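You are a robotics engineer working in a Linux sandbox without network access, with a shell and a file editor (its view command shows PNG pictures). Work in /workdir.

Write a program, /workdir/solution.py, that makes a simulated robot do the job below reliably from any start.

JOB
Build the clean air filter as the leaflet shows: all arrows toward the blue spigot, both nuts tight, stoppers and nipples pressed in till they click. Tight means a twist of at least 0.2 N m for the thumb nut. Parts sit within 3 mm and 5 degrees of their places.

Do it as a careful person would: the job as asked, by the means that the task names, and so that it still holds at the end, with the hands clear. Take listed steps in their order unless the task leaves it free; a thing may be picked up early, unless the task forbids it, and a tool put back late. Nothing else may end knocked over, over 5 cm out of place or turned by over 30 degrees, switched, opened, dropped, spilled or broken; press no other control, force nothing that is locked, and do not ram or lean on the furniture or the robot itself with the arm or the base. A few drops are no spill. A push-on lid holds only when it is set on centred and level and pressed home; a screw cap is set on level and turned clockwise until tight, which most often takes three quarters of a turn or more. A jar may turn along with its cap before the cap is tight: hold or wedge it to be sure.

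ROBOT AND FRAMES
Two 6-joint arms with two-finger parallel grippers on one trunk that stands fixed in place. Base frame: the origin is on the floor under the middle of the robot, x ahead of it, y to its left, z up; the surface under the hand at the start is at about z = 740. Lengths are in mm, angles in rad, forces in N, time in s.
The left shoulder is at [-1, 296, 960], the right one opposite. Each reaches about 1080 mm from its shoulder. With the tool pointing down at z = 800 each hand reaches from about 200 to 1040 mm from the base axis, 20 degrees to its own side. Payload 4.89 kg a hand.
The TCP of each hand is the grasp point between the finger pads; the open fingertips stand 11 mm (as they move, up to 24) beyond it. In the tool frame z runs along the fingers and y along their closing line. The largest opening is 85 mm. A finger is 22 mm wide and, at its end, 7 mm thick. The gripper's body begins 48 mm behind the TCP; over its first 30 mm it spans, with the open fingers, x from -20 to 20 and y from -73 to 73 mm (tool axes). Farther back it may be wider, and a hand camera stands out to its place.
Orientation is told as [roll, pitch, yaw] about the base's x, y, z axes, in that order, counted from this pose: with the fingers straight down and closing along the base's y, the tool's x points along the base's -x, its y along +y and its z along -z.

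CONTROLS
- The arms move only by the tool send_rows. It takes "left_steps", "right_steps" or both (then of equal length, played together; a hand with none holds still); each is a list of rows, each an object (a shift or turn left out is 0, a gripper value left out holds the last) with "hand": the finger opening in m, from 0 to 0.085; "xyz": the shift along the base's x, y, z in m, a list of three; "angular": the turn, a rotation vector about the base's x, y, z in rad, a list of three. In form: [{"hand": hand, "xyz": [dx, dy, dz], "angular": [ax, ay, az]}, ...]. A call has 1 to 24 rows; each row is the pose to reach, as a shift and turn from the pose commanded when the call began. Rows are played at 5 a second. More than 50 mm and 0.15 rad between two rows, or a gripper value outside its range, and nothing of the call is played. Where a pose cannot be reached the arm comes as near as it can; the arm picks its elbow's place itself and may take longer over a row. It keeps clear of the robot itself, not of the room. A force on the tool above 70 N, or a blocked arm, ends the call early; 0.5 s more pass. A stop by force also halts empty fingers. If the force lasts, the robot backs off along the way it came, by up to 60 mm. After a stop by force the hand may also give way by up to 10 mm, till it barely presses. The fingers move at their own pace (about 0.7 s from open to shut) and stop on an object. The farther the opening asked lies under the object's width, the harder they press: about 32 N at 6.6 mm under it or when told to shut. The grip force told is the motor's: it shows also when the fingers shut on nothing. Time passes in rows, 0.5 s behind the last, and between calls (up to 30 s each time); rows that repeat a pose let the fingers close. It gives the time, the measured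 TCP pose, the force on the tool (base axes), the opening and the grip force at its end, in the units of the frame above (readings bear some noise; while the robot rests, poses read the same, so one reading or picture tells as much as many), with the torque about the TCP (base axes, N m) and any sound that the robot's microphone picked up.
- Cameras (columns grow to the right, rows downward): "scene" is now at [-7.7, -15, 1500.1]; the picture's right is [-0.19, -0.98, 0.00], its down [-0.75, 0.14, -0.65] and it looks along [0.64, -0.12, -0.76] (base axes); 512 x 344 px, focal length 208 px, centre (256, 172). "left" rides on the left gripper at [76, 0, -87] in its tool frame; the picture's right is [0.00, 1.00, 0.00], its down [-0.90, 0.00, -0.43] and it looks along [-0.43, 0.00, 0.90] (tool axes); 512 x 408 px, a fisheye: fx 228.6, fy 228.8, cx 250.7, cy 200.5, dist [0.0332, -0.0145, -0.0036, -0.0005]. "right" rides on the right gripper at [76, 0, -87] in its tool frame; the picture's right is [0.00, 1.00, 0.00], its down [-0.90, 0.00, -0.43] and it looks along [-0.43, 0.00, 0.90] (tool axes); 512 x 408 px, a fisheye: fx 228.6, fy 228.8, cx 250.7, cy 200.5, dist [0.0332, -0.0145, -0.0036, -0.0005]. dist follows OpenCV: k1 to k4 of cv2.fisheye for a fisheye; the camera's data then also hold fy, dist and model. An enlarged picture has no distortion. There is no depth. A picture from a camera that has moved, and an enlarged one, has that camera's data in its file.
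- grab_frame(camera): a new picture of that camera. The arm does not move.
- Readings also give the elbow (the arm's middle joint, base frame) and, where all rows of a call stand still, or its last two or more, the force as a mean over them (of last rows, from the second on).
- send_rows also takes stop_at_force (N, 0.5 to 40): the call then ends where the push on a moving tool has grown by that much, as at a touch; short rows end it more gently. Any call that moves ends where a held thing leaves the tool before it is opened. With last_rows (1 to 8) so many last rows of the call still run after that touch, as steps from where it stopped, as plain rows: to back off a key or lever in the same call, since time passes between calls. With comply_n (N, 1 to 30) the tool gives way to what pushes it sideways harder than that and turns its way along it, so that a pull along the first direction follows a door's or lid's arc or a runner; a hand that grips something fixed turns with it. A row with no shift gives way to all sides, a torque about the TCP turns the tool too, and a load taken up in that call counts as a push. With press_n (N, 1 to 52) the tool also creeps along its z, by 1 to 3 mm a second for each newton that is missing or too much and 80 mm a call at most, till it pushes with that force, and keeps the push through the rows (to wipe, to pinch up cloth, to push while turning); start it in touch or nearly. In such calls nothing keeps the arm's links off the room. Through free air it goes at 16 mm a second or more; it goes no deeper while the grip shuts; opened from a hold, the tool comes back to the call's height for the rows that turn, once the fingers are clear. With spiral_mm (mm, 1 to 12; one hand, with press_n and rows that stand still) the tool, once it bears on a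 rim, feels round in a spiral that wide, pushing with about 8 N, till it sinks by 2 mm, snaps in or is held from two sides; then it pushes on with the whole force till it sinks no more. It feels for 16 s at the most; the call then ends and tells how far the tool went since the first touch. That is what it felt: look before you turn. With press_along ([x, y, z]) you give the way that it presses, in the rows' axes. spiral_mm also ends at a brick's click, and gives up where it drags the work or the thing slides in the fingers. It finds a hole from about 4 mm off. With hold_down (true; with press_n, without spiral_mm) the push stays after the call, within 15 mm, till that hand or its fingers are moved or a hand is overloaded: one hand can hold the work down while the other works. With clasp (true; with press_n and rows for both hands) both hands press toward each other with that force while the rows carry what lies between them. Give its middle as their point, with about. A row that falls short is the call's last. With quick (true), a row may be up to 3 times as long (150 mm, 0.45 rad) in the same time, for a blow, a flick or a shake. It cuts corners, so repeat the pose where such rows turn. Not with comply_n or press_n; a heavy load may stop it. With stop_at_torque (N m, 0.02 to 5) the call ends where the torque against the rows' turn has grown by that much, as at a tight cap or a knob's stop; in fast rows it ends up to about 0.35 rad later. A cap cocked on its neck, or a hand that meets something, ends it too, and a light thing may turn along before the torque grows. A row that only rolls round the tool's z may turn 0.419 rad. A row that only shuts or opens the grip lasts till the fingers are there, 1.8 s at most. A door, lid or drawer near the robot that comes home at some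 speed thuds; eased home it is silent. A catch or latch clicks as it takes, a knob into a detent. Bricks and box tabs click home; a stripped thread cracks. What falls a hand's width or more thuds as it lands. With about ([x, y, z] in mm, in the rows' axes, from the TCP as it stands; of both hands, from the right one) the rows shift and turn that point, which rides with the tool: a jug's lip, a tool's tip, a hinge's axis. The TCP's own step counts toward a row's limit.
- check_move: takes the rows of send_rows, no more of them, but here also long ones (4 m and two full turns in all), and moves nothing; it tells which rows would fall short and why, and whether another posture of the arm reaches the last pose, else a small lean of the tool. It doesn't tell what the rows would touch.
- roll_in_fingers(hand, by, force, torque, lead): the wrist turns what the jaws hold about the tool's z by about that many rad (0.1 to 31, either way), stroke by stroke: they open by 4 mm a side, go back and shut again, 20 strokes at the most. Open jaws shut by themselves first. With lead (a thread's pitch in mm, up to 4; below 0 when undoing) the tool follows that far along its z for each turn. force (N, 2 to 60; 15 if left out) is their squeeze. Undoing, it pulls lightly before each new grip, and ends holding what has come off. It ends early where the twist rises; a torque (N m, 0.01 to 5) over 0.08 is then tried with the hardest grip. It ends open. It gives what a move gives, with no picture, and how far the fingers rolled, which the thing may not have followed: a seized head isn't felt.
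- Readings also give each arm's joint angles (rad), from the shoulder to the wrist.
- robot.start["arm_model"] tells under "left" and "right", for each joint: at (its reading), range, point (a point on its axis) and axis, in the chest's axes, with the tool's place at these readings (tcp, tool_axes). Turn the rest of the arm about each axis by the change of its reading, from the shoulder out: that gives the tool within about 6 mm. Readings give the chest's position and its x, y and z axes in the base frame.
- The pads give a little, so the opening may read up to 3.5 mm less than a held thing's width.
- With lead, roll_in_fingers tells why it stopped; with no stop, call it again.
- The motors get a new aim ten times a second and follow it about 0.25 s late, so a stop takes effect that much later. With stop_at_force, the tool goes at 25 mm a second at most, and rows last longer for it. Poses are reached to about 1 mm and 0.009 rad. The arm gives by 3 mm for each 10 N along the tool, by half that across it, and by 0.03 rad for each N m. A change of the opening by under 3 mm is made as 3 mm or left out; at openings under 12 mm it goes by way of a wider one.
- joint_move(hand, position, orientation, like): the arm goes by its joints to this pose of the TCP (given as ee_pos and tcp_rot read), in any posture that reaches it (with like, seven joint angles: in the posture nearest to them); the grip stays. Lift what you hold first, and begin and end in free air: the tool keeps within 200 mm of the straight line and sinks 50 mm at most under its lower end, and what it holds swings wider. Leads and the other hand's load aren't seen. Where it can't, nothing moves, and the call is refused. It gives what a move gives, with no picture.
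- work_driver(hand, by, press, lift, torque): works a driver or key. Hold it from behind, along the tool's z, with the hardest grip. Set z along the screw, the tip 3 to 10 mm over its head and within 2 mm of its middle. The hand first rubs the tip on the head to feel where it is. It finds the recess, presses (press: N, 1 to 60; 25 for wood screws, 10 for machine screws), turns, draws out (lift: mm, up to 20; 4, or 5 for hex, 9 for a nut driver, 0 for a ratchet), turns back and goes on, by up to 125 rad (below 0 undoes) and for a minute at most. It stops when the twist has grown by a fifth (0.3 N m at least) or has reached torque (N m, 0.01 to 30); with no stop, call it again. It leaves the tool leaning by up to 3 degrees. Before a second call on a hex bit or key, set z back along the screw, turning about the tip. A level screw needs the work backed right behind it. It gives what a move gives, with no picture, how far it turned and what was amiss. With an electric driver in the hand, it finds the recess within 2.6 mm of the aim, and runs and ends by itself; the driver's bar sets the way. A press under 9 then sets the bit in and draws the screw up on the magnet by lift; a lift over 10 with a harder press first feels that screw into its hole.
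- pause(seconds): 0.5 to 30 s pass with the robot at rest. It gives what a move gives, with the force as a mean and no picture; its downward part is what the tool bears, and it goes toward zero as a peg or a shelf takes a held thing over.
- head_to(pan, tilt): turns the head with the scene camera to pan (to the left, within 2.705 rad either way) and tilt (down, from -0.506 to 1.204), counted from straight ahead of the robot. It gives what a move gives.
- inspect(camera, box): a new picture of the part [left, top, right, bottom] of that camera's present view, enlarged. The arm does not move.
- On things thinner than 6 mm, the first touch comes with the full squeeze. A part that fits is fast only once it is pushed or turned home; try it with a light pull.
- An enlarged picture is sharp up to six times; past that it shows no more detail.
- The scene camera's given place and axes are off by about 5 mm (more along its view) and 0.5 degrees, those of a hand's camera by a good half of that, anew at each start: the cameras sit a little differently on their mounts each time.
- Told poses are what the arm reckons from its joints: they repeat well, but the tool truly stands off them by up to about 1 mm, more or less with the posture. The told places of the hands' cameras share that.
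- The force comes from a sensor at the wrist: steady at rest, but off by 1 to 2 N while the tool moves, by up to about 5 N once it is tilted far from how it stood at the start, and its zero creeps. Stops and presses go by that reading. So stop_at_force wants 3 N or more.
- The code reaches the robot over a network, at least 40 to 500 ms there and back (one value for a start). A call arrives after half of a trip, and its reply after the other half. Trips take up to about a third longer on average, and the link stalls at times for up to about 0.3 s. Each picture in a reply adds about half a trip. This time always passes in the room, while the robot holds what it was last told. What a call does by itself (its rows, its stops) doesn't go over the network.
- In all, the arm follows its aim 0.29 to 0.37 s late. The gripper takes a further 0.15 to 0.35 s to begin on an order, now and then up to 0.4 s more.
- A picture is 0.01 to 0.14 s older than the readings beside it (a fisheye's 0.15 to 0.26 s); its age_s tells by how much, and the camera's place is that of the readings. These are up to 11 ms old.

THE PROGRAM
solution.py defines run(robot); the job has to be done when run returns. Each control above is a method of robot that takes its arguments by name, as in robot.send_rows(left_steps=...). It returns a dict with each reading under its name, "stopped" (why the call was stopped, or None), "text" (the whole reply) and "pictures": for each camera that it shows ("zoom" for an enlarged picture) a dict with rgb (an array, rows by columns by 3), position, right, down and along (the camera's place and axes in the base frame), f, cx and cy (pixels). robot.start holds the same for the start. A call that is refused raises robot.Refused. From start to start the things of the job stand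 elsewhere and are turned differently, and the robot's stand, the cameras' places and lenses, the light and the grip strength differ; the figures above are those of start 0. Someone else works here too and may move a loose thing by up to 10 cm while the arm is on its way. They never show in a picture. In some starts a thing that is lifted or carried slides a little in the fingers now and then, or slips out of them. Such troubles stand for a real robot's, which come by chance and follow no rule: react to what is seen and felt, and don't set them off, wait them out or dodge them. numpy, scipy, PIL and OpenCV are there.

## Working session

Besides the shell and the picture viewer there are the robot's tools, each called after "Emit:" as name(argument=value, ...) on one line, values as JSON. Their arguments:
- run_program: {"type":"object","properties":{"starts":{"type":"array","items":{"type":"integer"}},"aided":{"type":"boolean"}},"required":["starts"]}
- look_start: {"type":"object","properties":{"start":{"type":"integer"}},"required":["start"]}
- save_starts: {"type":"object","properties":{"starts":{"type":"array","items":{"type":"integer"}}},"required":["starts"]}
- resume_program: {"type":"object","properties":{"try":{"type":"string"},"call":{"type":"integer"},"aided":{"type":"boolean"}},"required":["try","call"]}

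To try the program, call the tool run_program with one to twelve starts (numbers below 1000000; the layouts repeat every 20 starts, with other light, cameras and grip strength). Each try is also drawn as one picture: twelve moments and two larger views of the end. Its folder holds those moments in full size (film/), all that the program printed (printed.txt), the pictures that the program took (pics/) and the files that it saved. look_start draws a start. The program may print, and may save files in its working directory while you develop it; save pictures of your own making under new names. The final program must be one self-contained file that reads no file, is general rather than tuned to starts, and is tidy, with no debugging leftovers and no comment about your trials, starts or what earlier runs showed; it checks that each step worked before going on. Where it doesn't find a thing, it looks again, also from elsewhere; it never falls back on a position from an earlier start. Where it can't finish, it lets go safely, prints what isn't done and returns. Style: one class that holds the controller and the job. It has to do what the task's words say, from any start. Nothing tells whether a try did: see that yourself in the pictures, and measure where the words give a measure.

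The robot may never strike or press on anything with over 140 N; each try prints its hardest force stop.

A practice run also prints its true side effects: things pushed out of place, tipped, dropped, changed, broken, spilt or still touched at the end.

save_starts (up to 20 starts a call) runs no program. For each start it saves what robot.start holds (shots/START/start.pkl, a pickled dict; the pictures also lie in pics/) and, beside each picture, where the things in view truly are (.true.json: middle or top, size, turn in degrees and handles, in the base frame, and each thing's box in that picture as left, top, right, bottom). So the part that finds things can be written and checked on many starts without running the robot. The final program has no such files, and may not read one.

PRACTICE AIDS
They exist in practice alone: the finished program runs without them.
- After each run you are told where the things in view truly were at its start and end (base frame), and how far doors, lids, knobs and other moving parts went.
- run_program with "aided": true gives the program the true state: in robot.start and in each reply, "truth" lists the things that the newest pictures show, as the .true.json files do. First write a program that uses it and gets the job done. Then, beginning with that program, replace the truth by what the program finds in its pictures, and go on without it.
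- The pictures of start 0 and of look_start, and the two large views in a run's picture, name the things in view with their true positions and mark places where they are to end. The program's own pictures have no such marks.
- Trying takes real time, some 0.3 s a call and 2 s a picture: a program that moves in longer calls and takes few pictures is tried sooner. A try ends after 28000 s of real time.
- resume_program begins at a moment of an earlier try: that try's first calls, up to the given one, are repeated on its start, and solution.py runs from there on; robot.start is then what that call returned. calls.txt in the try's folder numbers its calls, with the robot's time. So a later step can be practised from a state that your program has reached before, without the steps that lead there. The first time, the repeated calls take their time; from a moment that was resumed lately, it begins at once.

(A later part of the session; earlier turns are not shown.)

View /workdir/v/a.png

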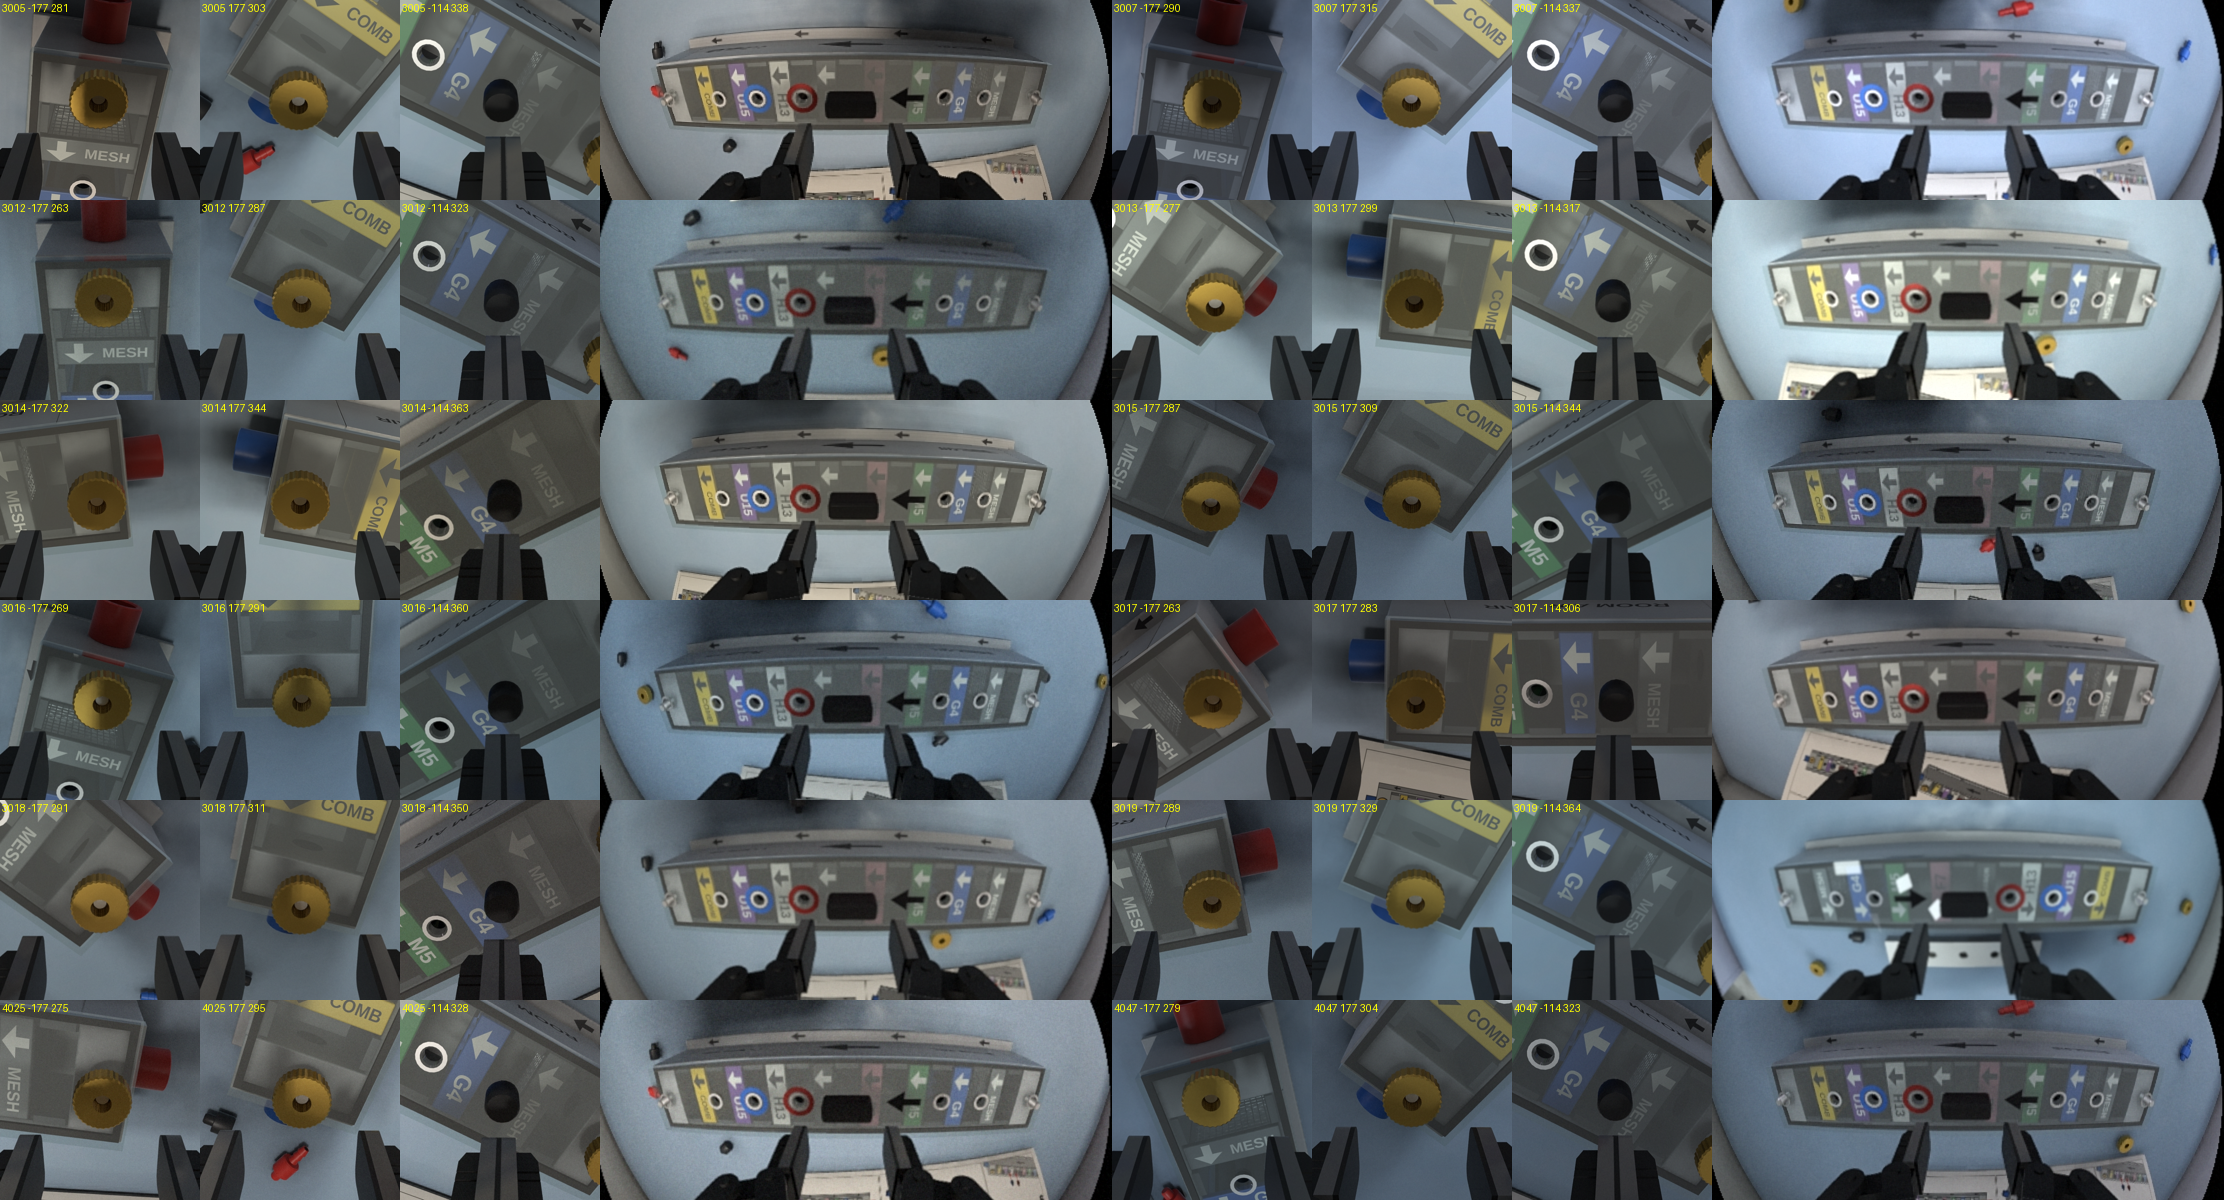

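Emit:
run_program(starts=[5000,5021,5042,5063,5084,5106,5128,5149,5170,5191,5212,5236])

```text
start 5000: the program ran to its end; ended at 1060 s after 389 calls; force stops 0; side effects: none; picture: runs/027_start5000/film.png
truly, at the start (base frame, mm): filter housing middle [715.0, -126.0, 783.0], turned -90.0 degrees; mesh guard middle [809.0, -261.0, 770.0], turned -28.0 degrees; coarse cartridge middle [790.0, 159.0, 770.0], turned 138.0 degrees; medium cartridge middle [588.0, -522.0, 770.0], turned 95.0 degrees; fine cartridge middle [784.0, 252.0, 770.0], turned -85.0 degrees; carbon cartridge middle [615.0, -404.0, 770.0], turned -173.0 degrees; absolute cartridge middle [513.0, 101.0, 770.0], turned -88.0 degrees; safety cartridge middle [674.0, -449.0, 770.0], turned 40.0 degrees; flow straightener middle [629.0, 106.0, 770.0], turned -12.0 degrees; housing cover middle [514.0, -121.0, 755.0], turned -92.0 degrees; blanking stopper middle [487.0, -370.0, 748.0], turned -51.0 degrees; blanking stopper middle [874.0, -410.0, 748.0], turned -24.0 degrees; pressure nipple middle [547.0, -401.0, 748.0], turned 82.0 degrees; pressure nipple middle [610.0, 245.0, 748.0], turned 55.0 degrees; blanking stopper middle [504.0, -434.0, 748.0], turned -75.0 degrees; thumb nut middle [434.0, -132.0, 747.0], turned -75.0 degrees
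truly, at the end (base frame, mm): filter housing middle [714.0, -125.0, 783.0], turned -90.0 degrees; mesh guard middle [715.0, 7.0, 778.0], turned -90.0 degrees; coarse cartridge middle [715.0, -30.0, 778.0], turned -89.0 degrees; medium cartridge middle [714.0, -68.0, 778.0], turned -90.0 degrees; fine cartridge middle [715.0, -106.0, 778.0], turned -90.0 degrees; carbon cartridge middle [714.0, -144.0, 778.0], turned -90.0 degrees; absolute cartridge middle [714.0, -183.0, 778.0], turned -90.0 degrees; safety cartridge middle [714.0, -220.0, 778.0], turned -90.0 degrees; flow straightener middle [714.0, -258.0, 778.0], turned -90.0 degrees; housing cover middle [715.0, -125.0, 824.0], turned -90.0 degrees; blanking stopper middle [715.0, -11.0, 820.0], turned 129.0 degrees; blanking stopper middle [715.0, -49.0, 820.0], turned -171.0 degrees; pressure nipple middle [715.0, -163.0, 828.0], turned -89.0 degrees; pressure nipple middle [715.0, -201.0, 828.0], turned -78.0 degrees; blanking stopper middle [714.0, -239.0, 820.0], turned 110.0 degrees; thumb nut middle [715.0, 52.0, 824.0], turned -7.0 degrees
The filter is built.

start 5021: the program ran to its end; ended at 1150 s after 411 calls; force stops 0; side effects: none; picture: runs/027_start5021/film.png
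truly, at the start (base frame, mm): filter housing middle [700.0, -80.0, 783.0], turned -90.0 degrees; mesh guard middle [631.0, -330.0, 770.0], turned -114.0 degrees; coarse cartridge middle [461.0, 252.0, 770.0], turned -173.0 degrees; medium cartridge middle [716.0, -344.0, 770.0], turned -152.0 degrees; fine cartridge middle [784.0, 69.0, 770.0], turned 25.0 degrees; carbon cartridge middle [747.0, -445.0, 770.0], turned -143.0 degrees; absolute cartridge middle [597.0, 153.0, 770.0], turned -119.0 degrees; safety cartridge middle [573.0, -517.0, 770.0], turned 85.0 degrees; flow straightener middle [805.0, 224.0, 770.0], turned 66.0 degrees; housing cover middle [505.0, -96.0, 755.0], turned -91.0 degrees; blanking stopper middle [583.0, -404.0, 748.0], turned 154.0 degrees; blanking stopper middle [632.0, 51.0, 748.0], turned 20.0 degrees; pressure nipple middle [741.0, 199.0, 748.0], turned -123.0 degrees; pressure nipple middle [790.0, -57.0, 748.0], turned 77.0 degrees; blanking stopper middle [429.0, -137.0, 748.0], turned -85.0 degrees; thumb nut middle [878.0, 183.0, 747.0], turned -68.0 degrees
truly, at the end (base frame, mm): filter housing middle [700.0, -80.0, 783.0], turned -90.0 degrees; mesh guard middle [700.0, 53.0, 778.0], turned -90.0 degrees; coarse cartridge middle [700.0, 15.0, 778.0], turned -90.0 degrees; medium cartridge middle [700.0, -23.0, 778.0], turned -90.0 degrees; fine cartridge middle [699.0, -61.0, 778.0], turned -90.0 degrees; carbon cartridge middle [699.0, -99.0, 778.0], turned -90.0 degrees; absolute cartridge middle [699.0, -137.0, 778.0], turned -90.0 degrees; safety cartridge middle [699.0, -175.0, 778.0], turned -90.0 degrees; flow straightener middle [700.0, -214.0, 778.0], turned -90.0 degrees; housing cover middle [700.0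, -80.0, 824.0], turned -90.0 degrees; blanking stopper middle [699.0, -194.0, 820.0], turned 178.0 degrees; blanking stopper middle [700.0, 34.0, 820.0], turned 129.0 degrees; pressure nipple middle [699.0, -118.0, 828.0], turned -32.0 degrees; pressure nipple middle [699.0, -156.0, 828.0], turned -52.0 degrees; blanking stopper middle [700.0, -4.0, 820.0], turned -69.0 degrees; thumb nut middle [700.0, 97.0, 824.0], turned 160.0 degrees
red nipple: the fingers did not close on it
The filter is built.

start 5042: the program ran to its end; ended at 1140 s after 375 calls; force stops 0; side effects: none; picture: runs/027_start5042/film.png
truly, at the start (base frame, mm): filter housing middle [700.0, -130.0, 783.0], turned -90.0 degrees; mesh guard middle [578.0, -301.0, 770.0], turned 120.0 degrees; coarse cartridge middle [704.0, 171.0, 770.0], turned -32.0 degrees; medium cartridge middle [498.0, -551.0, 770.0], turned 64.0 degrees; fine cartridge middle [858.0, 191.0, 770.0], turned 133.0 degrees; carbon cartridge middle [565.0, -422.0, 770.0], turned -108.0 degrees; absolute cartridge middle [504.0, 208.0, 770.0], turned -120.0 degrees; safety cartridge middle [714.0, -535.0, 770.0], turned 119.0 degrees; flow straightener middle [801.0, 6.0, 770.0], turned 169.0 degrees; housing cover middle [448.0, -222.0, 755.0], turned -87.0 degrees; blanking stopper middle [523.0, -44.0, 748.0], turned 149.0 degrees; blanking stopper middle [653.0, 124.0, 748.0], turned 4.0 degrees; pressure nipple middle [509.0, 46.0, 748.0], turned -135.0 degrees; pressure nipple middle [611.0, 85.0, 748.0], turned -84.0 degrees; blanking stopper middle [797.0, -239.0, 748.0], turned -134.0 degrees; thumb nut middle [565.0, 126.0, 747.0], turned 65.0 degrees
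truly, at the end (base frame, mm): filter housing middle [700.0, -130.0, 783.0], turned -90.0 degrees; mesh guard middle [700.0, 3.0, 778.0], turned -90.0 degrees; coarse cartridge middle [701.0, -35.0, 778.0], turned -89.0 degrees; medium cartridge middle [701.0, -73.0, 778.0], turned -90.0 degrees; fine cartridge middle [700.0, -111.0, 778.0], turned -90.0 degrees; carbon cartridge middle [700.0, -149.0, 778.0], turned -91.0 degrees; absolute cartridge middle [700.0, -187.0, 778.0], turned -90.0 degrees; safety cartridge middle [700.0, -225.0, 778.0], turned -90.0 degrees; flow straightener middle [700.0, -263.0, 778.0], turned -90.0 degrees; housing cover middle [701.0, -130.0, 824.0], turned -90.0 degrees; blanking stopper middle [701.0, -54.0, 820.0], turned -172.0 degrees; blanking stopper middle [701.0, -16.0, 820.0], turned 131.0 degrees; pressure nipple middle [700.0, -168.0, 828.0], turned -90.0 degrees; pressure nipple middle [700.0, -206.0, 828.0], turned -58.0 degrees; blanking stopper middle [700.0, -244.0, 820.0], turned -166.0 degrees; thumb nut middle [701.0, 47.0, 824.0], turned -39.0 degrees
The filter is built.

start 5063: the program ran to its end; ended at 1291 s after 413 calls; force stops 0; side effects: none; picture: runs/027_start5063/film.png
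truly, at the start (base frame, mm): filter housing middle [654.0, -76.0, 783.0], turned -90.0 degrees; mesh guard middle [555.0, -484.0, 770.0], turned 52.0 degrees; coarse cartridge middle [571.0, 341.0, 770.0], turned -109.0 degrees; medium cartridge middle [507.0, -316.0, 770.0], turned -142.0 degrees; fine cartridge middle [753.0, -64.0, 770.0], turned -165.0 degrees; carbon cartridge middle [394.0, -308.0, 770.0], turned -70.0 degrees; absolute cartridge middle [571.0, 197.0, 770.0], turned 178.0 degrees; safety cartridge middle [678.0, -411.0, 770.0], turned 167.0 degrees; flow straightener middle [689.0, 252.0, 770.0], turned -2.0 degrees; housing cover middle [420.0, -71.0, 755.0], turned -94.0 degrees; blanking stopper middle [753.0, 167.0, 748.0], turned 11.0 degrees; blanking stopper middle [530.0, -217.0, 748.0], turned 139.0 degrees; pressure nipple middle [545.0, 109.0, 748.0], turned 172.0 degrees; pressure nipple middle [736.0, 107.0, 748.0], turned -172.0 degrees; blanking stopper middle [799.0, -356.0, 748.0], turned -60.0 degrees; thumb nut middle [750.0, 348.0, 747.0], turned -55.0 degrees
truly, at the end (base frame, mm): filter housing middle [654.0, -76.0, 783.0], turned -90.0 degrees; mesh guard middle [655.0, 57.0, 778.0], turned -90.0 degrees; coarse cartridge middle [654.0, 19.0, 778.0], turned -90.0 degrees; medium cartridge middle [654.0, -19.0, 778.0], turned -90.0 degrees; fine cartridge middle [654.0, -57.0, 778.0], turned -90.0 degrees; carbon cartridge middle [653.0, -95.0, 778.0], turned -90.0 degrees; absolute cartridge middle [654.0, -133.0, 778.0], turned -90.0 degrees; safety cartridge middle [653.0, -171.0, 778.0], turned -90.0 degrees; flow straightener middle [653.0, -209.0, 778.0], turned -90.0 degrees; housing cover middle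 [654.0, -76.0, 824.0], turned -90.0 degrees; blanking stopper middle [654.0, 38.0, 820.0], turned 117.0 degrees; blanking stopper middle [654.0, 0.0, 820.0], turned -117.0 degrees; pressure nipple middle [654.0, -114.0, 828.0], turned -91.0 degrees; pressure nipple middle [654.0, -152.0, 828.0], turned -8.0 degrees; blanking stopper middle [654.0, -190.0, 820.0], turned -47.0 degrees; thumb nut middle [655.0, 101.0, 824.0], turned 160.0 degrees
thumb nut: the fingers did not close on it
The filter is built.

start 5084: the program ran to its end; ended at 1243 s after 430 calls; force stops 0; side effects: none; picture: runs/027_start5084/film.png
truly, at the start (base frame, mm): filter housing middle [750.0, -80.0, 783.0], turned -90.0 degrees; mesh guard middle [626.0, -470.0, 770.0], turned 101.0 degrees; coarse cartridge middle [559.0, 196.0, 770.0], turned 53.0 degrees; medium cartridge middle [700.0, -407.0, 770.0], turned -28.0 degrees; fine cartridge middle [481.0, 72.0, 770.0], turned 118.0 degrees; carbon cartridge middle [692.0, -483.0, 770.0], turned -35.0 degrees; absolute cartridge middle [943.0, 332.0, 770.0], turned 58.0 degrees; safety cartridge middle [856.0, -341.0, 770.0], turned -162.0 degrees; flow straightener middle [839.0, -179.0, 770.0], turned 25.0 degrees; housing cover middle [535.0, -160.0, 755.0], turned 80.0 degrees; blanking stopper middle [693.0, -337.0, 748.0], turned 139.0 degrees; blanking stopper middle [618.0, 181.0, 748.0], turned 125.0 degrees; pressure nipple middle [642.0, -262.0, 748.0], turned 101.0 degrees; pressure nipple middle [731.0, 194.0, 748.0], turned 179.0 degrees; blanking stopper middle [855.0, -233.0, 748.0], turned 18.0 degrees; thumb nut middle [587.0, 318.0, 747.0], turned 57.0 degrees
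truly, at the end (base frame, mm): filter housing middle [750.0, -80.0, 783.0], turned -90.0 degrees; mesh guard middle [749.0, 53.0, 778.0], turned -90.0 degrees; coarse cartridge middle [750.0, 15.0, 778.0], turned -89.0 degrees; medium cartridge middle [750.0, -23.0, 778.0], turned -90.0 degrees; fine cartridge middle [750.0, -61.0, 778.0], turned -90.0 degrees; carbon cartridge middle [750.0, -99.0, 778.0], turned -90.0 degrees; absolute cartridge middle [750.0, -137.0, 778.0], turned -89.0 degrees; safety cartridge middle [750.0, -175.0, 778.0], turned -90.0 degrees; flow straightener middle [750.0, -213.0, 778.0], turned -90.0 degrees; housing cover middle [750.0, -80.0, 824.0], turned -90.0 degrees; blanking stopper middle [751.0, -194.0, 820.0], turned -155.0 degrees; blanking stopper middle [750.0, 34.0, 820.0], turned -155.0 degrees; pressure nipple middle [750.0, -118.0, 828.0], turned -89.0 degrees; pressure nipple middle [751.0, -156.0, 828.0], turned -91.0 degrees; blanking stopper middle [750.0, -4.0, 820.0], turned -85.0 degrees; thumb nut middle [750.0, -257.0, 824.0], turned -132.0 degrees
thumb nut: the fingers did not close on it
The filter is built.

start 5106: the program ran to its end; ended at 1168 s after 390 calls; force stops 0; side effects: none; picture: runs/027_start5106/film.png
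truly, at the start (base frame, mm): filter housing middle [700.0, -80.0, 783.0], turned -90.0 degrees; mesh guard middle [617.0, -493.0, 770.0], turned 108.0 degrees; coarse cartridge middle [605.0, 251.0, 770.0], turned 36.0 degrees; medium cartridge middle [814.0, -370.0, 770.0], turned 99.0 degrees; fine cartridge middle [761.0, 239.0, 770.0], turned -26.0 degrees; carbon cartridge middle [500.0, -394.0, 770.0], turned 134.0 degrees; absolute cartridge middle [448.0, 108.0, 770.0], turned -172.0 degrees; safety cartridge middle [779.0, -151.0, 770.0], turned 11.0 degrees; flow straightener middle [786.0, -27.0, 770.0], turned 178.0 degrees; housing cover middle [513.0, -92.0, 755.0], turned -90.0 degrees; blanking stopper middle [517.0, -328.0, 748.0], turned -157.0 degrees; blanking stopper middle [566.0, -422.0, 748.0], turned -50.0 degrees; pressure nipple middle [695.0, 193.0, 748.0], turned -170.0 degrees; pressure nipple middle [799.0, 80.0, 748.0], turned 62.0 degrees; blanking stopper middle [604.0, -343.0, 748.0], turned -179.0 degrees; thumb nut middle [615.0, 152.0, 747.0], turned 72.0 degrees
truly, at the end (base frame, mm): filter housing middle [699.0, -79.0, 783.0], turned -90.0 degrees; mesh guard middle [699.0, 54.0, 778.0], turned -90.0 degrees; coarse cartridge middle [699.0, 15.0, 778.0], turned -89.0 degrees; medium cartridge middle [700.0, -23.0, 778.0], turned -90.0 degrees; fine cartridge middle [699.0, -60.0, 778.0], turned -90.0 degrees; carbon cartridge middle [699.0, -98.0, 778.0], turned -90.0 degrees; absolute cartridge middle [699.0, -136.0, 778.0], turned -90.0 degrees; safety cartridge middle [700.0, -174.0, 778.0], turned -90.0 degrees; flow straightener middle [699.0, -213.0, 778.0], turned -90.0 degrees; housing cover middle [700.0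, -79.0, 824.0], turned -90.0 degrees; blanking stopper middle [700.0, 35.0, 820.0], turned -149.0 degrees; blanking stopper middle [700.0, -193.0, 820.0], turned 109.0 degrees; pressure nipple middle [700.0, -117.0, 828.0], turned -84.0 degrees; pressure nipple middle [700.0, -155.0, 828.0], turned -105.0 degrees; blanking stopper middle [700.0, -3.0, 820.0], turned -80.0 degrees; thumb nut middle [699.0, 98.0, 824.0], turned 135.0 degrees
The filter is built.

start 5128: the program ran to its end; ended at 1227 s after 431 calls; force stops 0; side effects: none; picture: runs/027_start5128/film.png
truly, at the start (base frame, mm): filter housing middle [738.0, -147.0, 783.0], turned -89.0 degrees; mesh guard middle [483.0, -224.0, 770.0], turned 158.0 degrees; coarse cartridge middle [516.0, 181.0, 770.0], turned -41.0 degrees; medium cartridge middle [639.0, -528.0, 770.0], turned 67.0 degrees; fine cartridge middle [796.0, 116.0, 770.0], turned -139.0 degrees; carbon cartridge middle [862.0, -464.0, 770.0], turned 57.0 degrees; absolute cartridge middle [589.0, 187.0, 770.0], turned -106.0 degrees; safety cartridge middle [737.0, -555.0, 770.0], turned 119.0 degrees; flow straightener middle [684.0, 154.0, 770.0], turned -78.0 degrees; housing cover middle [550.0, -130.0, 755.0], turned -90.0 degrees; blanking stopper middle [809.0, -396.0, 748.0], turned 50.0 degrees; blanking stopper middle [733.0, 112.0, 748.0], turned -68.0 degrees; pressure nipple middle [477.0, -88.0, 748.0], turned 133.0 degrees; pressure nipple middle [829.0, -33.0, 748.0], turned 92.0 degrees; blanking stopper middle [568.0, -357.0, 748.0], turned -33.0 degrees; thumb nut middle [707.0, 253.0, 747.0], turned -177.0 degrees
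truly, at the end (base frame, mm): filter housing middle [738.0, -147.0, 783.0], turned -89.0 degrees; mesh guard middle [736.0, -14.0, 778.0], turned -89.0 degrees; coarse cartridge middle [736.0, -52.0, 778.0], turned -89.0 degrees; medium cartridge middle [737.0, -90.0, 778.0], turned -89.0 degrees; fine cartridge middle [738.0, -128.0, 778.0], turned -90.0 degrees; carbon cartridge middle [738.0, -166.0, 778.0], turned -89.0 degrees; absolute cartridge middle [738.0, -204.0, 778.0], turned -89.0 degrees; safety cartridge middle [739.0, -242.0, 778.0], turned -89.0 degrees; flow straightener middle [739.0, -280.0, 778.0], turned -89.0 degrees; housing cover middle [738.0, -147.0, 824.0], turned -89.0 degrees; blanking stopper middle [737.0, -71.0, 820.0], turned -101.0 degrees; blanking stopper middle [737.0, -33.0, 820.0], turned -68.0 degrees; pressure nipple middle [738.0, -185.0, 828.0], turned -88.0 degrees; pressure nipple middle [739.0, -223.0, 828.0], turned -101.0 degrees; blanking stopper middle [739.0, -261.0, 820.0], turned 111.0 degrees; thumb nut middle [740.0, -324.0, 824.0], turned -47.0 degrees
The filter is built.

start 5149: the program ran to its end; ended at 1131 s after 396 calls; force stops 0; side effects: none; picture: runs/027_start5149/film.png
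truly, at the start (base frame, mm): filter housing middle [696.0, -197.0, 783.0], turned -84.0 degrees; mesh guard middle [735.0, -457.0, 770.0], turned 2.0 degrees; coarse cartridge middle [794.0, -34.0, 770.0], turned -179.0 degrees; medium cartridge middle [592.0, -620.0, 770.0], turned 77.0 degrees; fine cartridge middle [587.0, 56.0, 770.0], turned -47.0 degrees; carbon cartridge middle [661.0, -460.0, 770.0], turned 35.0 degrees; absolute cartridge middle [647.0, 71.0, 770.0], turned 174.0 degrees; safety cartridge middle [573.0, -495.0, 770.0], turned 103.0 degrees; flow straightener middle [620.0, 189.0, 770.0], turned 108.0 degrees; housing cover middle [500.0, -180.0, 755.0], turned -90.0 degrees; blanking stopper middle [435.0, -184.0, 748.0], turned 146.0 degrees; blanking stopper middle [534.0, -448.0, 748.0], turned -21.0 degrees; pressure nipple middle [591.0, -418.0, 748.0], turned 56.0 degrees; pressure nipple middle [573.0, -22.0, 748.0], turned 159.0 degrees; blanking stopper middle [794.0, -456.0, 748.0], turned 89.0 degrees; thumb nut middle [724.0, 79.0, 747.0], turned 131.0 degrees
truly, at the end (base frame, mm): filter housing middle [696.0, -197.0, 783.0], turned -85.0 degrees; mesh guard middle [683.0, -64.0, 778.0], turned -84.0 degrees; coarse cartridge middle [687.0, -102.0, 778.0], turned -84.0 degrees; medium cartridge middle [690.0, -140.0, 778.0], turned -85.0 degrees; fine cartridge middle [694.0, -178.0, 778.0], turned -84.0 degrees; carbon cartridge middle [698.0, -216.0, 778.0], turned -84.0 degrees; absolute cartridge middle [701.0, -254.0, 778.0], turned -85.0 degrees; safety cartridge middle [705.0, -291.0, 778.0], turned -84.0 degrees; flow straightener middle [708.0, -329.0, 778.0], turned -84.0 degrees; housing cover middle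 [696.0, -197.0, 824.0], turned -85.0 degrees; blanking stopper middle [685.0, -83.0, 820.0], turned -85.0 degrees; blanking stopper middle [706.0, -310.0, 820.0], turned 0.0 degrees; pressure nipple middle [699.0, -235.0, 828.0], turned -123.0 degrees; pressure nipple middle [703.0, -272.0, 828.0], turned -105.0 degrees; thumb nut middle [679.0, -20.0, 824.0], turned -158.0 degrees; thumb nut middle [713.0, -373.0, 824.0], turned -1.0 degrees
stopper: the fingers did not close on it
The filter is built.

start 5170: the program ran to its end; ended at 1301 s after 473 calls; force stops 0; side effects: none; picture: runs/027_start5170/film.png
truly, at the start (base frame, mm): filter housing middle [639.0, -86.0, 783.0], turned -92.0 degrees; mesh guard middle [441.0, -417.0, 770.0], turned 51.0 degrees; coarse cartridge middle [690.0, 208.0, 770.0], turned -124.0 degrees; medium cartridge middle [809.0, -345.0, 770.0], turned 107.0 degrees; fine cartridge middle [549.0, 183.0, 770.0], turned -65.0 degrees; carbon cartridge middle [768.0, -267.0, 770.0], turned 174.0 degrees; absolute cartridge middle [735.0, 5.0, 770.0], turned -117.0 degrees; safety cartridge middle [633.0, -473.0, 770.0], turned -175.0 degrees; flow straightener middle [454.0, 180.0, 770.0], turned 115.0 degrees; housing cover middle [430.0, -119.0, 755.0], turned 98.0 degrees; blanking stopper middle [476.0, 311.0, 748.0], turned 164.0 degrees; blanking stopper middle [533.0, -261.0, 748.0], turned -42.0 degrees; pressure nipple middle [428.0, 116.0, 748.0], turned 66.0 degrees; pressure nipple middle [733.0, 78.0, 748.0], turned -147.0 degrees; blanking stopper middle [630.0, -343.0, 748.0], turned -21.0 degrees; thumb nut middle [761.0, -151.0, 747.0], turned 78.0 degrees
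truly, at the end (base frame, mm): filter housing middle [639.0, -86.0, 783.0], turned -92.0 degrees; mesh guard middle [643.0, 47.0, 778.0], turned -92.0 degrees; coarse cartridge middle [642.0, 9.0, 778.0], turned -92.0 degrees; medium cartridge middle [641.0, -29.0, 778.0], turned -92.0 degrees; fine cartridge middle [640.0, -67.0, 778.0], turned -92.0 degrees; carbon cartridge middle [639.0, -105.0, 778.0], turned -92.0 degrees; absolute cartridge middle [637.0, -143.0, 778.0], turned -92.0 degrees; safety cartridge middle [637.0, -181.0, 778.0], turned -91.0 degrees; flow straightener middle [636.0, -219.0, 778.0], turned -92.0 degrees; housing cover middle [640.0, -86.0, 824.0], turned -92.0 degrees; blanking stopper middle [637.0, -200.0, 820.0], turned -49.0 degrees; blanking stopper middle [644.0, 28.0, 820.0], turned 128.0 degrees; pressure nipple middle [639.0, -124.0, 828.0], turned -79.0 degrees; pressure nipple middle [638.0, -162.0, 828.0], turned -107.0 degrees; blanking stopper middle [642.0, -10.0, 820.0], turned 77.0 degrees; thumb nut middle [644.0, 91.0, 824.0], turned -156.0 degrees
thumb nut: stopped in row 7 (right hand): the held thing left the tool; the commanded pose is now the measured one
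The filter is built.

start 5191: the program ran to its end; ended at 1032 s after 367 calls; force stops 0; side effects: none; picture: runs/027_start5191/film.png
truly, at the start (base frame, mm): filter housing middle [600.0, -180.0, 783.0], turned -90.0 degrees; mesh guard middle [695.0, -474.0, 770.0], turned -143.0 degrees; coarse cartridge middle [591.0, 84.0, 770.0], turned -88.0 degrees; medium cartridge middle [472.0, -472.0, 770.0], turned -178.0 degrees; fine cartridge middle [468.0, 234.0, 770.0], turned -9.0 degrees; carbon cartridge middle [767.0, -616.0, 770.0], turned 136.0 degrees; absolute cartridge middle [783.0, 151.0, 770.0], turned 123.0 degrees; safety cartridge middle [490.0, -394.0, 770.0], turned -126.0 degrees; flow straightener middle [416.0, 146.0, 770.0], turned -139.0 degrees; housing cover middle [392.0, -186.0, 755.0], turned -91.0 degrees; blanking stopper middle [684.0, -225.0, 748.0], turned 132.0 degrees; blanking stopper middle [325.0, -53.0, 748.0], turned 33.0 degrees; pressure nipple middle [684.0, -140.0, 748.0], turned -88.0 degrees; pressure nipple middle [581.0, 165.0, 748.0], turned 157.0 degrees; blanking stopper middle [616.0, -503.0, 748.0], turned -156.0 degrees; thumb nut middle [450.0, 70.0, 747.0], turned 18.0 degrees
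truly, at the end (base frame, mm): filter housing middle [600.0, -180.0, 783.0], turned -90.0 degrees; mesh guard middle [600.0, -47.0, 778.0], turned -90.0 degrees; coarse cartridge middle [600.0, -85.0, 778.0], turned -91.0 degrees; medium cartridge middle [600.0, -123.0, 778.0], turned -90.0 degrees; fine cartridge middle [599.0, -161.0, 778.0], turned -90.0 degrees; carbon cartridge middle [599.0, -199.0, 778.0], turned -90.0 degrees; absolute cartridge middle [599.0, -237.0, 778.0], turned -90.0 degrees; safety cartridge middle [599.0, -275.0, 778.0], turned -90.0 degrees; flow straightener middle [599.0, -313.0, 778.0], turned -90.0 degrees; housing cover middle [599.0, -180.0, 824.0], turned -90.0 degrees; blanking stopper middle [600.0, -104.0, 820.0], turned -90.0 degrees; pressure nipple middle [599.0, -218.0, 828.0], turned -101.0 degrees; pressure nipple middle [599.0, -256.0, 828.0], turned -111.0 degrees; blanking stopper middle [599.0, -294.0, 820.0], turned 111.0 degrees; thumb nut middle [599.0, -357.0, 824.0], turned -133.0 degrees; thumb nut middle [600.0, -3.0, 824.0], turned 170.0 degrees
The filter is built.

start 5212: the program ran to its end; ended at 1119 s after 376 calls; force stops 0; side effects: none; picture: runs/027_start5212/film.png
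truly, at the start (base frame, mm): filter housing middle [600.0, -180.0, 783.0], turned -90.0 degrees; mesh guard middle [618.0, -610.0, 770.0], turned -156.0 degrees; coarse cartridge middle [576.0, 249.0, 770.0], turned 3.0 degrees; medium cartridge middle [662.0, -513.0, 770.0], turned -170.0 degrees; fine cartridge middle [710.0, 37.0, 770.0], turned 65.0 degrees; carbon cartridge middle [549.0, -474.0, 770.0], turned -125.0 degrees; absolute cartridge middle [734.0, 104.0, 770.0], turned -14.0 degrees; safety cartridge middle [420.0, -531.0, 770.0], turned -64.0 degrees; flow straightener middle [446.0, 7.0, 770.0], turned -90.0 degrees; housing cover middle [402.0, -262.0, 755.0], turned 88.0 degrees; blanking stopper middle [331.0, -219.0, 748.0], turned -164.0 degrees; blanking stopper middle [530.0, -360.0, 748.0], turned -70.0 degrees; pressure nipple middle [726.0, -452.0, 748.0], turned 66.0 degrees; pressure nipple middle [532.0, -135.0, 748.0], turned 48.0 degrees; blanking stopper middle [471.0, -459.0, 748.0], turned -64.0 degrees; thumb nut middle [707.0, -138.0, 747.0], turned 175.0 degrees
truly, at the end (base frame, mm): filter housing middle [600.0, -180.0, 783.0], turned -90.0 degrees; mesh guard middle [600.0, -47.0, 778.0], turned -90.0 degrees; coarse cartridge middle [600.0, -84.0, 778.0], turned -90.0 degrees; medium cartridge middle [600.0, -123.0, 778.0], turned -90.0 degrees; fine cartridge middle [600.0, -161.0, 778.0], turned -90.0 degrees; carbon cartridge middle [599.0, -199.0, 778.0], turned -90.0 degrees; absolute cartridge middle [599.0, -236.0, 778.0], turned -90.0 degrees; safety cartridge middle [599.0, -275.0, 778.0], turned -90.0 degrees; flow straightener middle [599.0, -312.0, 778.0], turned -90.0 degrees; housing cover middle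 [600.0, -179.0, 824.0], turned -90.0 degrees; blanking stopper middle [600.0, -103.0, 820.0], turned -172.0 degrees; blanking stopper middle [601.0, -65.0, 820.0], turned 145.0 degrees; pressure nipple middle [599.0, -217.0, 828.0], turned -87.0 degrees; pressure nipple middle [599.0, -255.0, 828.0], turned -99.0 degrees; blanking stopper middle [599.0, -293.0, 820.0], turned 108.0 degrees; thumb nut middle [600.0, -3.0, 824.0], turned 63.0 degrees
The filter is built.

start 5236: the program ran to its end; ended at 1395 s after 482 calls; force stops 0; side effects: none; picture: runs/027_start5236/film.png
truly, at the start (base frame, mm): filter housing middle [700.0, -80.0, 783.0], turned -90.0 degrees; mesh guard middle [709.0, -452.0, 770.0], turned -17.0 degrees; coarse cartridge middle [592.0, 128.0, 770.0], turned 157.0 degrees; medium cartridge middle [781.0, -105.0, 770.0], turned -176.0 degrees; fine cartridge middle [452.0, 261.0, 770.0], turned -28.0 degrees; carbon cartridge middle [592.0, -445.0, 770.0], turned -154.0 degrees; absolute cartridge middle [529.0, 203.0, 770.0], turned -47.0 degrees; safety cartridge middle [772.0, -382.0, 770.0], turned 164.0 degrees; flow straightener middle [745.0, 208.0, 770.0], turned -171.0 degrees; housing cover middle [482.0, -97.0, 755.0], turned -95.0 degrees; blanking stopper middle [696.0, 182.0, 748.0], turned -115.0 degrees; pressure nipple middle [556.0, -107.0, 748.0], turned 111.0 degrees; pressure nipple middle [627.0, 5.0, 748.0], turned -123.0 degrees; blanking stopper middle [659.0, -422.0, 748.0], turned -20.0 degrees; thumb nut middle [697.0, 374.0, 747.0], turned -146.0 degrees; thumb nut middle [716.0, -379.0, 747.0], turned 157.0 degrees
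truly, at the end (base frame, mm): filter housing middle [700.0, -80.0, 783.0], turned -90.0 degrees; coarse cartridge middle [700.0, 15.0, 778.0], turned -90.0 degrees; medium cartridge middle [700.0, -23.0, 778.0], turned -91.0 degrees; fine cartridge middle [699.0, -61.0, 778.0], turned -90.0 degrees; carbon cartridge middle [700.0, -99.0, 778.0], turned -90.0 degrees; absolute cartridge middle [700.0, -137.0, 778.0], turned -91.0 degrees; safety cartridge middle [699.0, -175.0, 778.0], turned -90.0 degrees; flow straightener middle [699.0, -213.0, 778.0], turned -91.0 degrees; housing cover middle [700.0, -79.0, 824.0], turned -90.0 degrees; blanking stopper middle [699.0, -193.0, 820.0], turned -108.0 degrees; blanking stopper middle [700.0, -3.0, 820.0], turned 144.0 degrees; pressure nipple middle [699.0, -117.0, 828.0], turned -75.0 degrees; pressure nipple middle [699.0, -155.0, 828.0], turned -112.0 degrees; blanking stopper middle [700.0, 35.0, 820.0], turned 125.0 degrees; thumb nut middle [700.0, 97.0, 824.0], turned -37.0 degrees; thumb nut middle [699.0, -257.0, 824.0], turned -135.0 degrees
stopper: the fingers did not close on it
stopper: the fingers did not close on it
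stopper: it is no longer where it was
The filter is built.
```

```bash
cd /workdir && cmp solution.py final_026.py && echo same && python t62.py '027_*' ; ls v | head; wc -l solution.py
```

```text
same
a.png
a.txt
all.py
b.png
b.txt
b0.txt
b1.txt
c.png
c.txt
c0.txt
1928 solution.py
```

View /workdir/v/a.png

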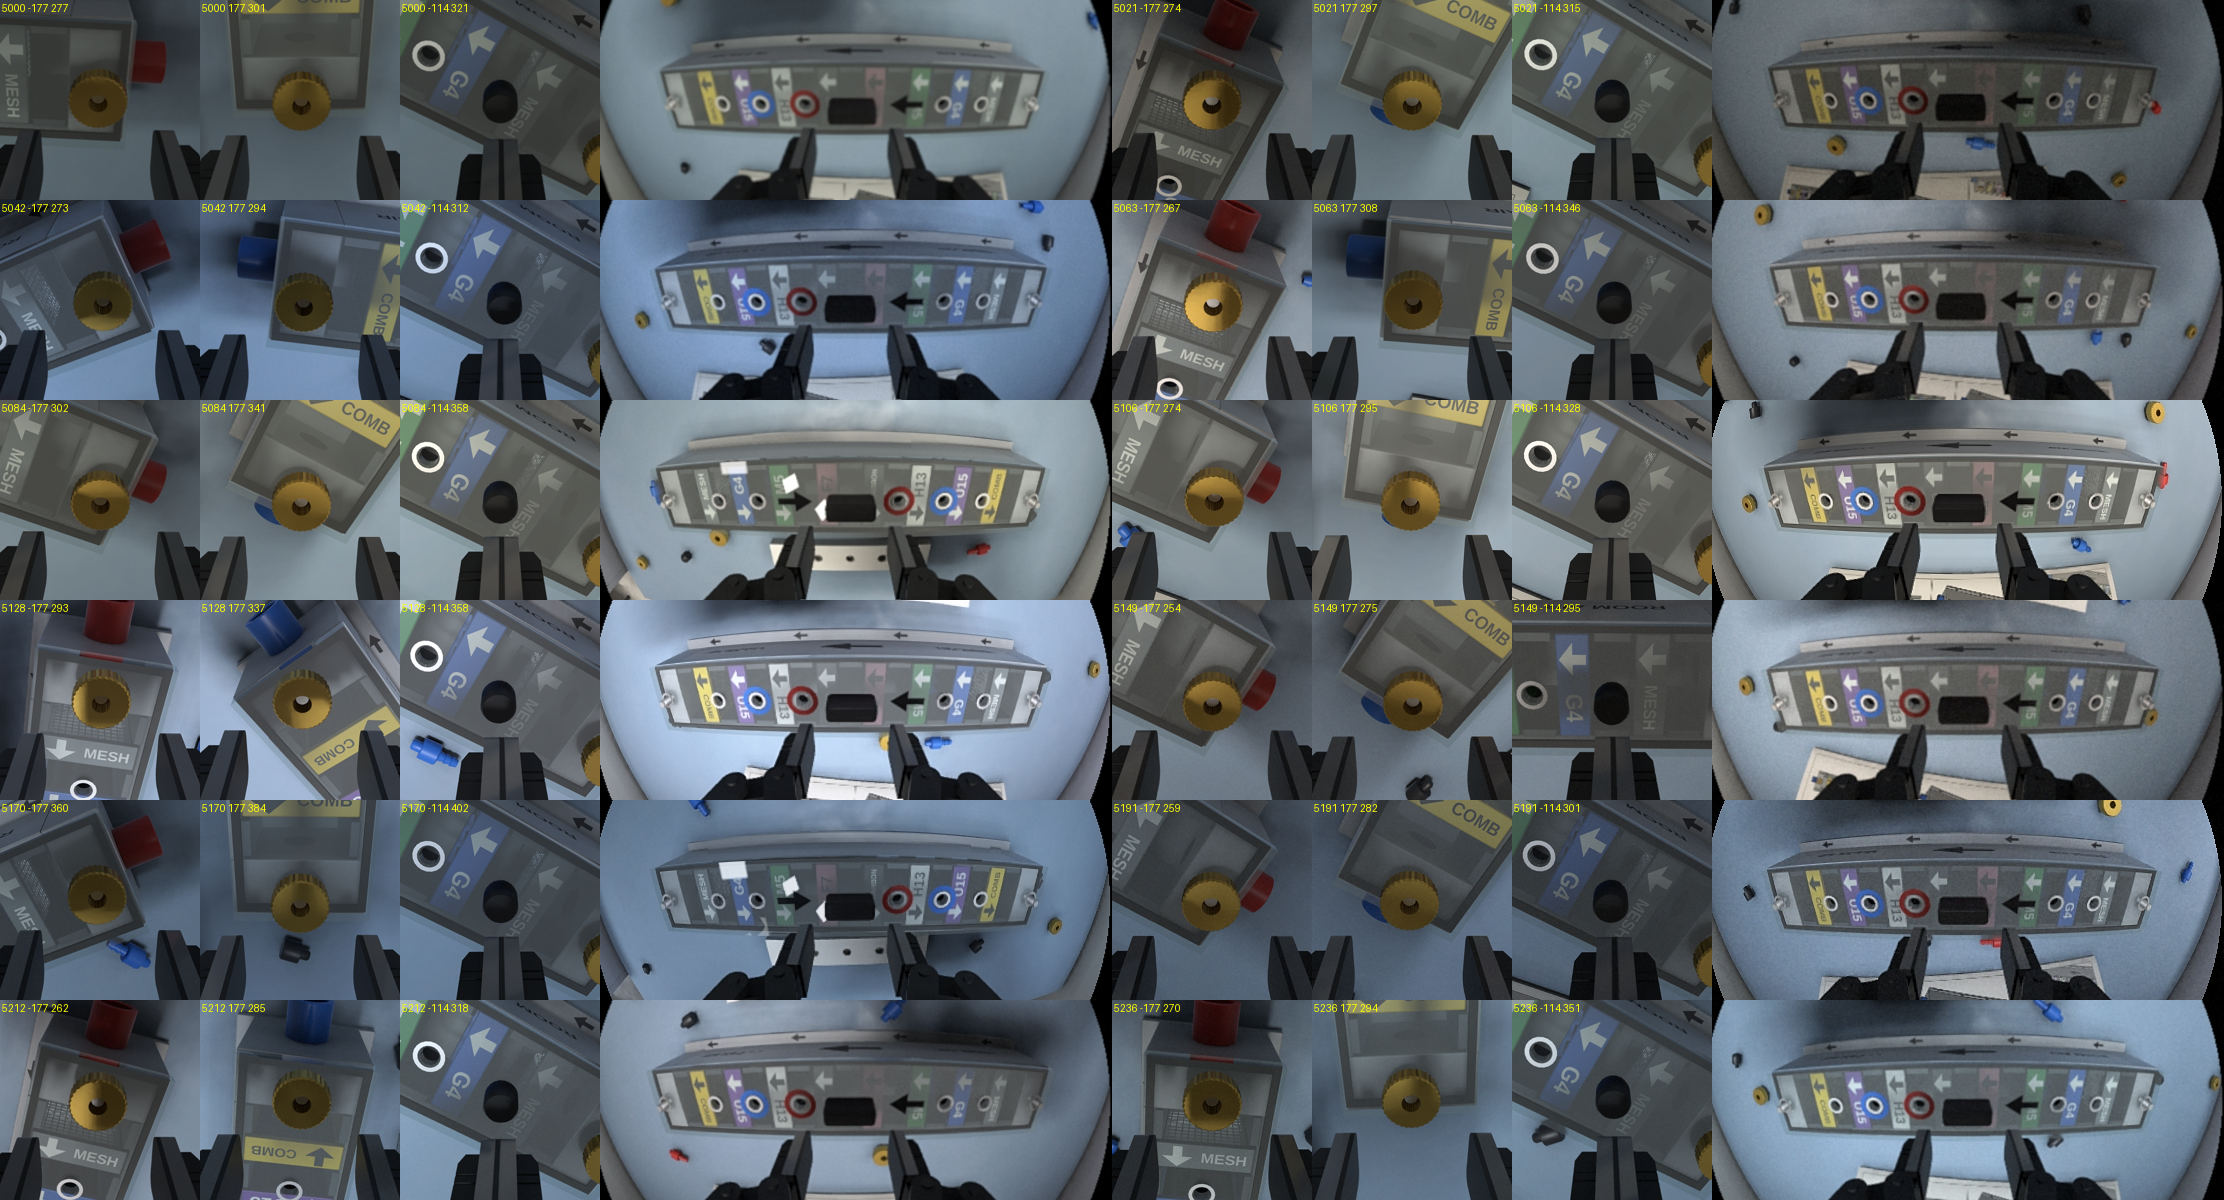

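```bash
cd /workdir && cat t62.py; ls -d tries/027_* 2>/dev/null || ls; grep -nEi 'truth|open\(|\.pkl|imwrite|np\.save|debug|TODO|trial' solution.py | head
```

```text
# for each run: the last enlarged pictures centred on each stud, on the first stopper, and the full picture after the cover
import sys,glob,os,json
import numpy as np
from PIL import Image, ImageDraw
H={0:(715,-126,-90),1:(700,-80,-90),2:(700,-130,-90),3:(654,-76,-90),4:(750,-80,-90),5:(707,-141,-92),6:(700,-80,-90),7:(700,-80,-90),8:(738,-147,-89),9:(696,-196,-84),10:(639,-86,-92),11:(600,-180,-90),12:(600,-180,-90),13:(608,-176,-88),14:(700,-80,-90),15:(750,-80,-90),16:(700,-80,-90),17:(737,-102,-78),18:(750,-80,-90),19:(700,-80,-90)}
ims=[]
for d in sorted(sum((glob.glob(f'runs/{g}') for g in sys.argv[1:]),[])):
    s=int(d.split('start')[1]); x,y,a=H[s%20]; u=np.array([np.cos(np.radians(a)),np.sin(np.radians(a)),0])
    fs=sorted(glob.glob(d+'/pics/*.png'))
    for off,z in ((-177,827),(177,827),(-114,824)):
        p=np.array([x,y,z])+off*u; best=None
        for f in fs:
            if 'zoom' not in f: continue
            j=json.load(open(f[:-4]+'.json')); c=p-j['position']; zz=c@j['along']
            w,h=Image.open(f).size; uv=np.array([c@j['right'],c@j['down']])/zz*j['f']+(j['cx'],j['cy'])
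            if np.abs(uv-(w/2,h/2)).max()<0.12*w and j['f']>650: best=f
        im=Image.open(best).convert('RGB'); im.thumbnail((200,200)); ImageDraw.Draw(im).text((2,2),f'{s} {off} {os.path.basename(best)[:3]}',fill='yellow'); ims.append(im)
    f=[f for f in fs if 'zoom' not in f][-1]
    im=Image.open(f).convert('RGB').crop((0,100,512,300)); ims.append(im)
S=Image.new('RGB',(2224,200*((len(ims)//4+1)//2)))
for i,im in enumerate(ims): r=i//4; S.paste(im,(1112*(r%2)+200*(i%4),200*(r//2)))
S.save('v/a.png')
base.py
build.sh
cmp.py
dbg.py
dev.py
exp.py
final_021.py
final_025.py
final_026.py
g.py
kin.py
lay.py
main.py
main_cover.py
main_drop.py
main_plain.py
main_std.py
meas.py
mos.py
pics
room.py
room2.py
runs
sheet.py
shots
solution.py
src
src_018
src_019
src_021
src_021pre
src_025
src_026
start0
stats.py
t1.py
t10.py
t11.py
t12.py
t13.py
t14.py
t15.py
t16.py
t17.py
t18.py
t19.py
t2.py
t20.py
t21.py
t22.py
t23.py
t24.py
t25.py
t26.py
t27.py
t28.py
t29.py
t3.py
t30.py
t31.py
t32.py
t33.py
t34.py
t35.py
t36.py
t37.py
t38.py
t39.py
t4.py
t40.py
t41.py
t42.py
t43.py
t44.py
t45.py
t46.py
t47.py
t48.py
t49.py
t5.py
t50.py
t51.py
t6.py
t60.py
t61.py
t62.py
t7.py
t70.py
t71.py
t72.py
t73.py
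t74.py
t75.py
t76.py
t8.py
t9.py
tv.py
v
```

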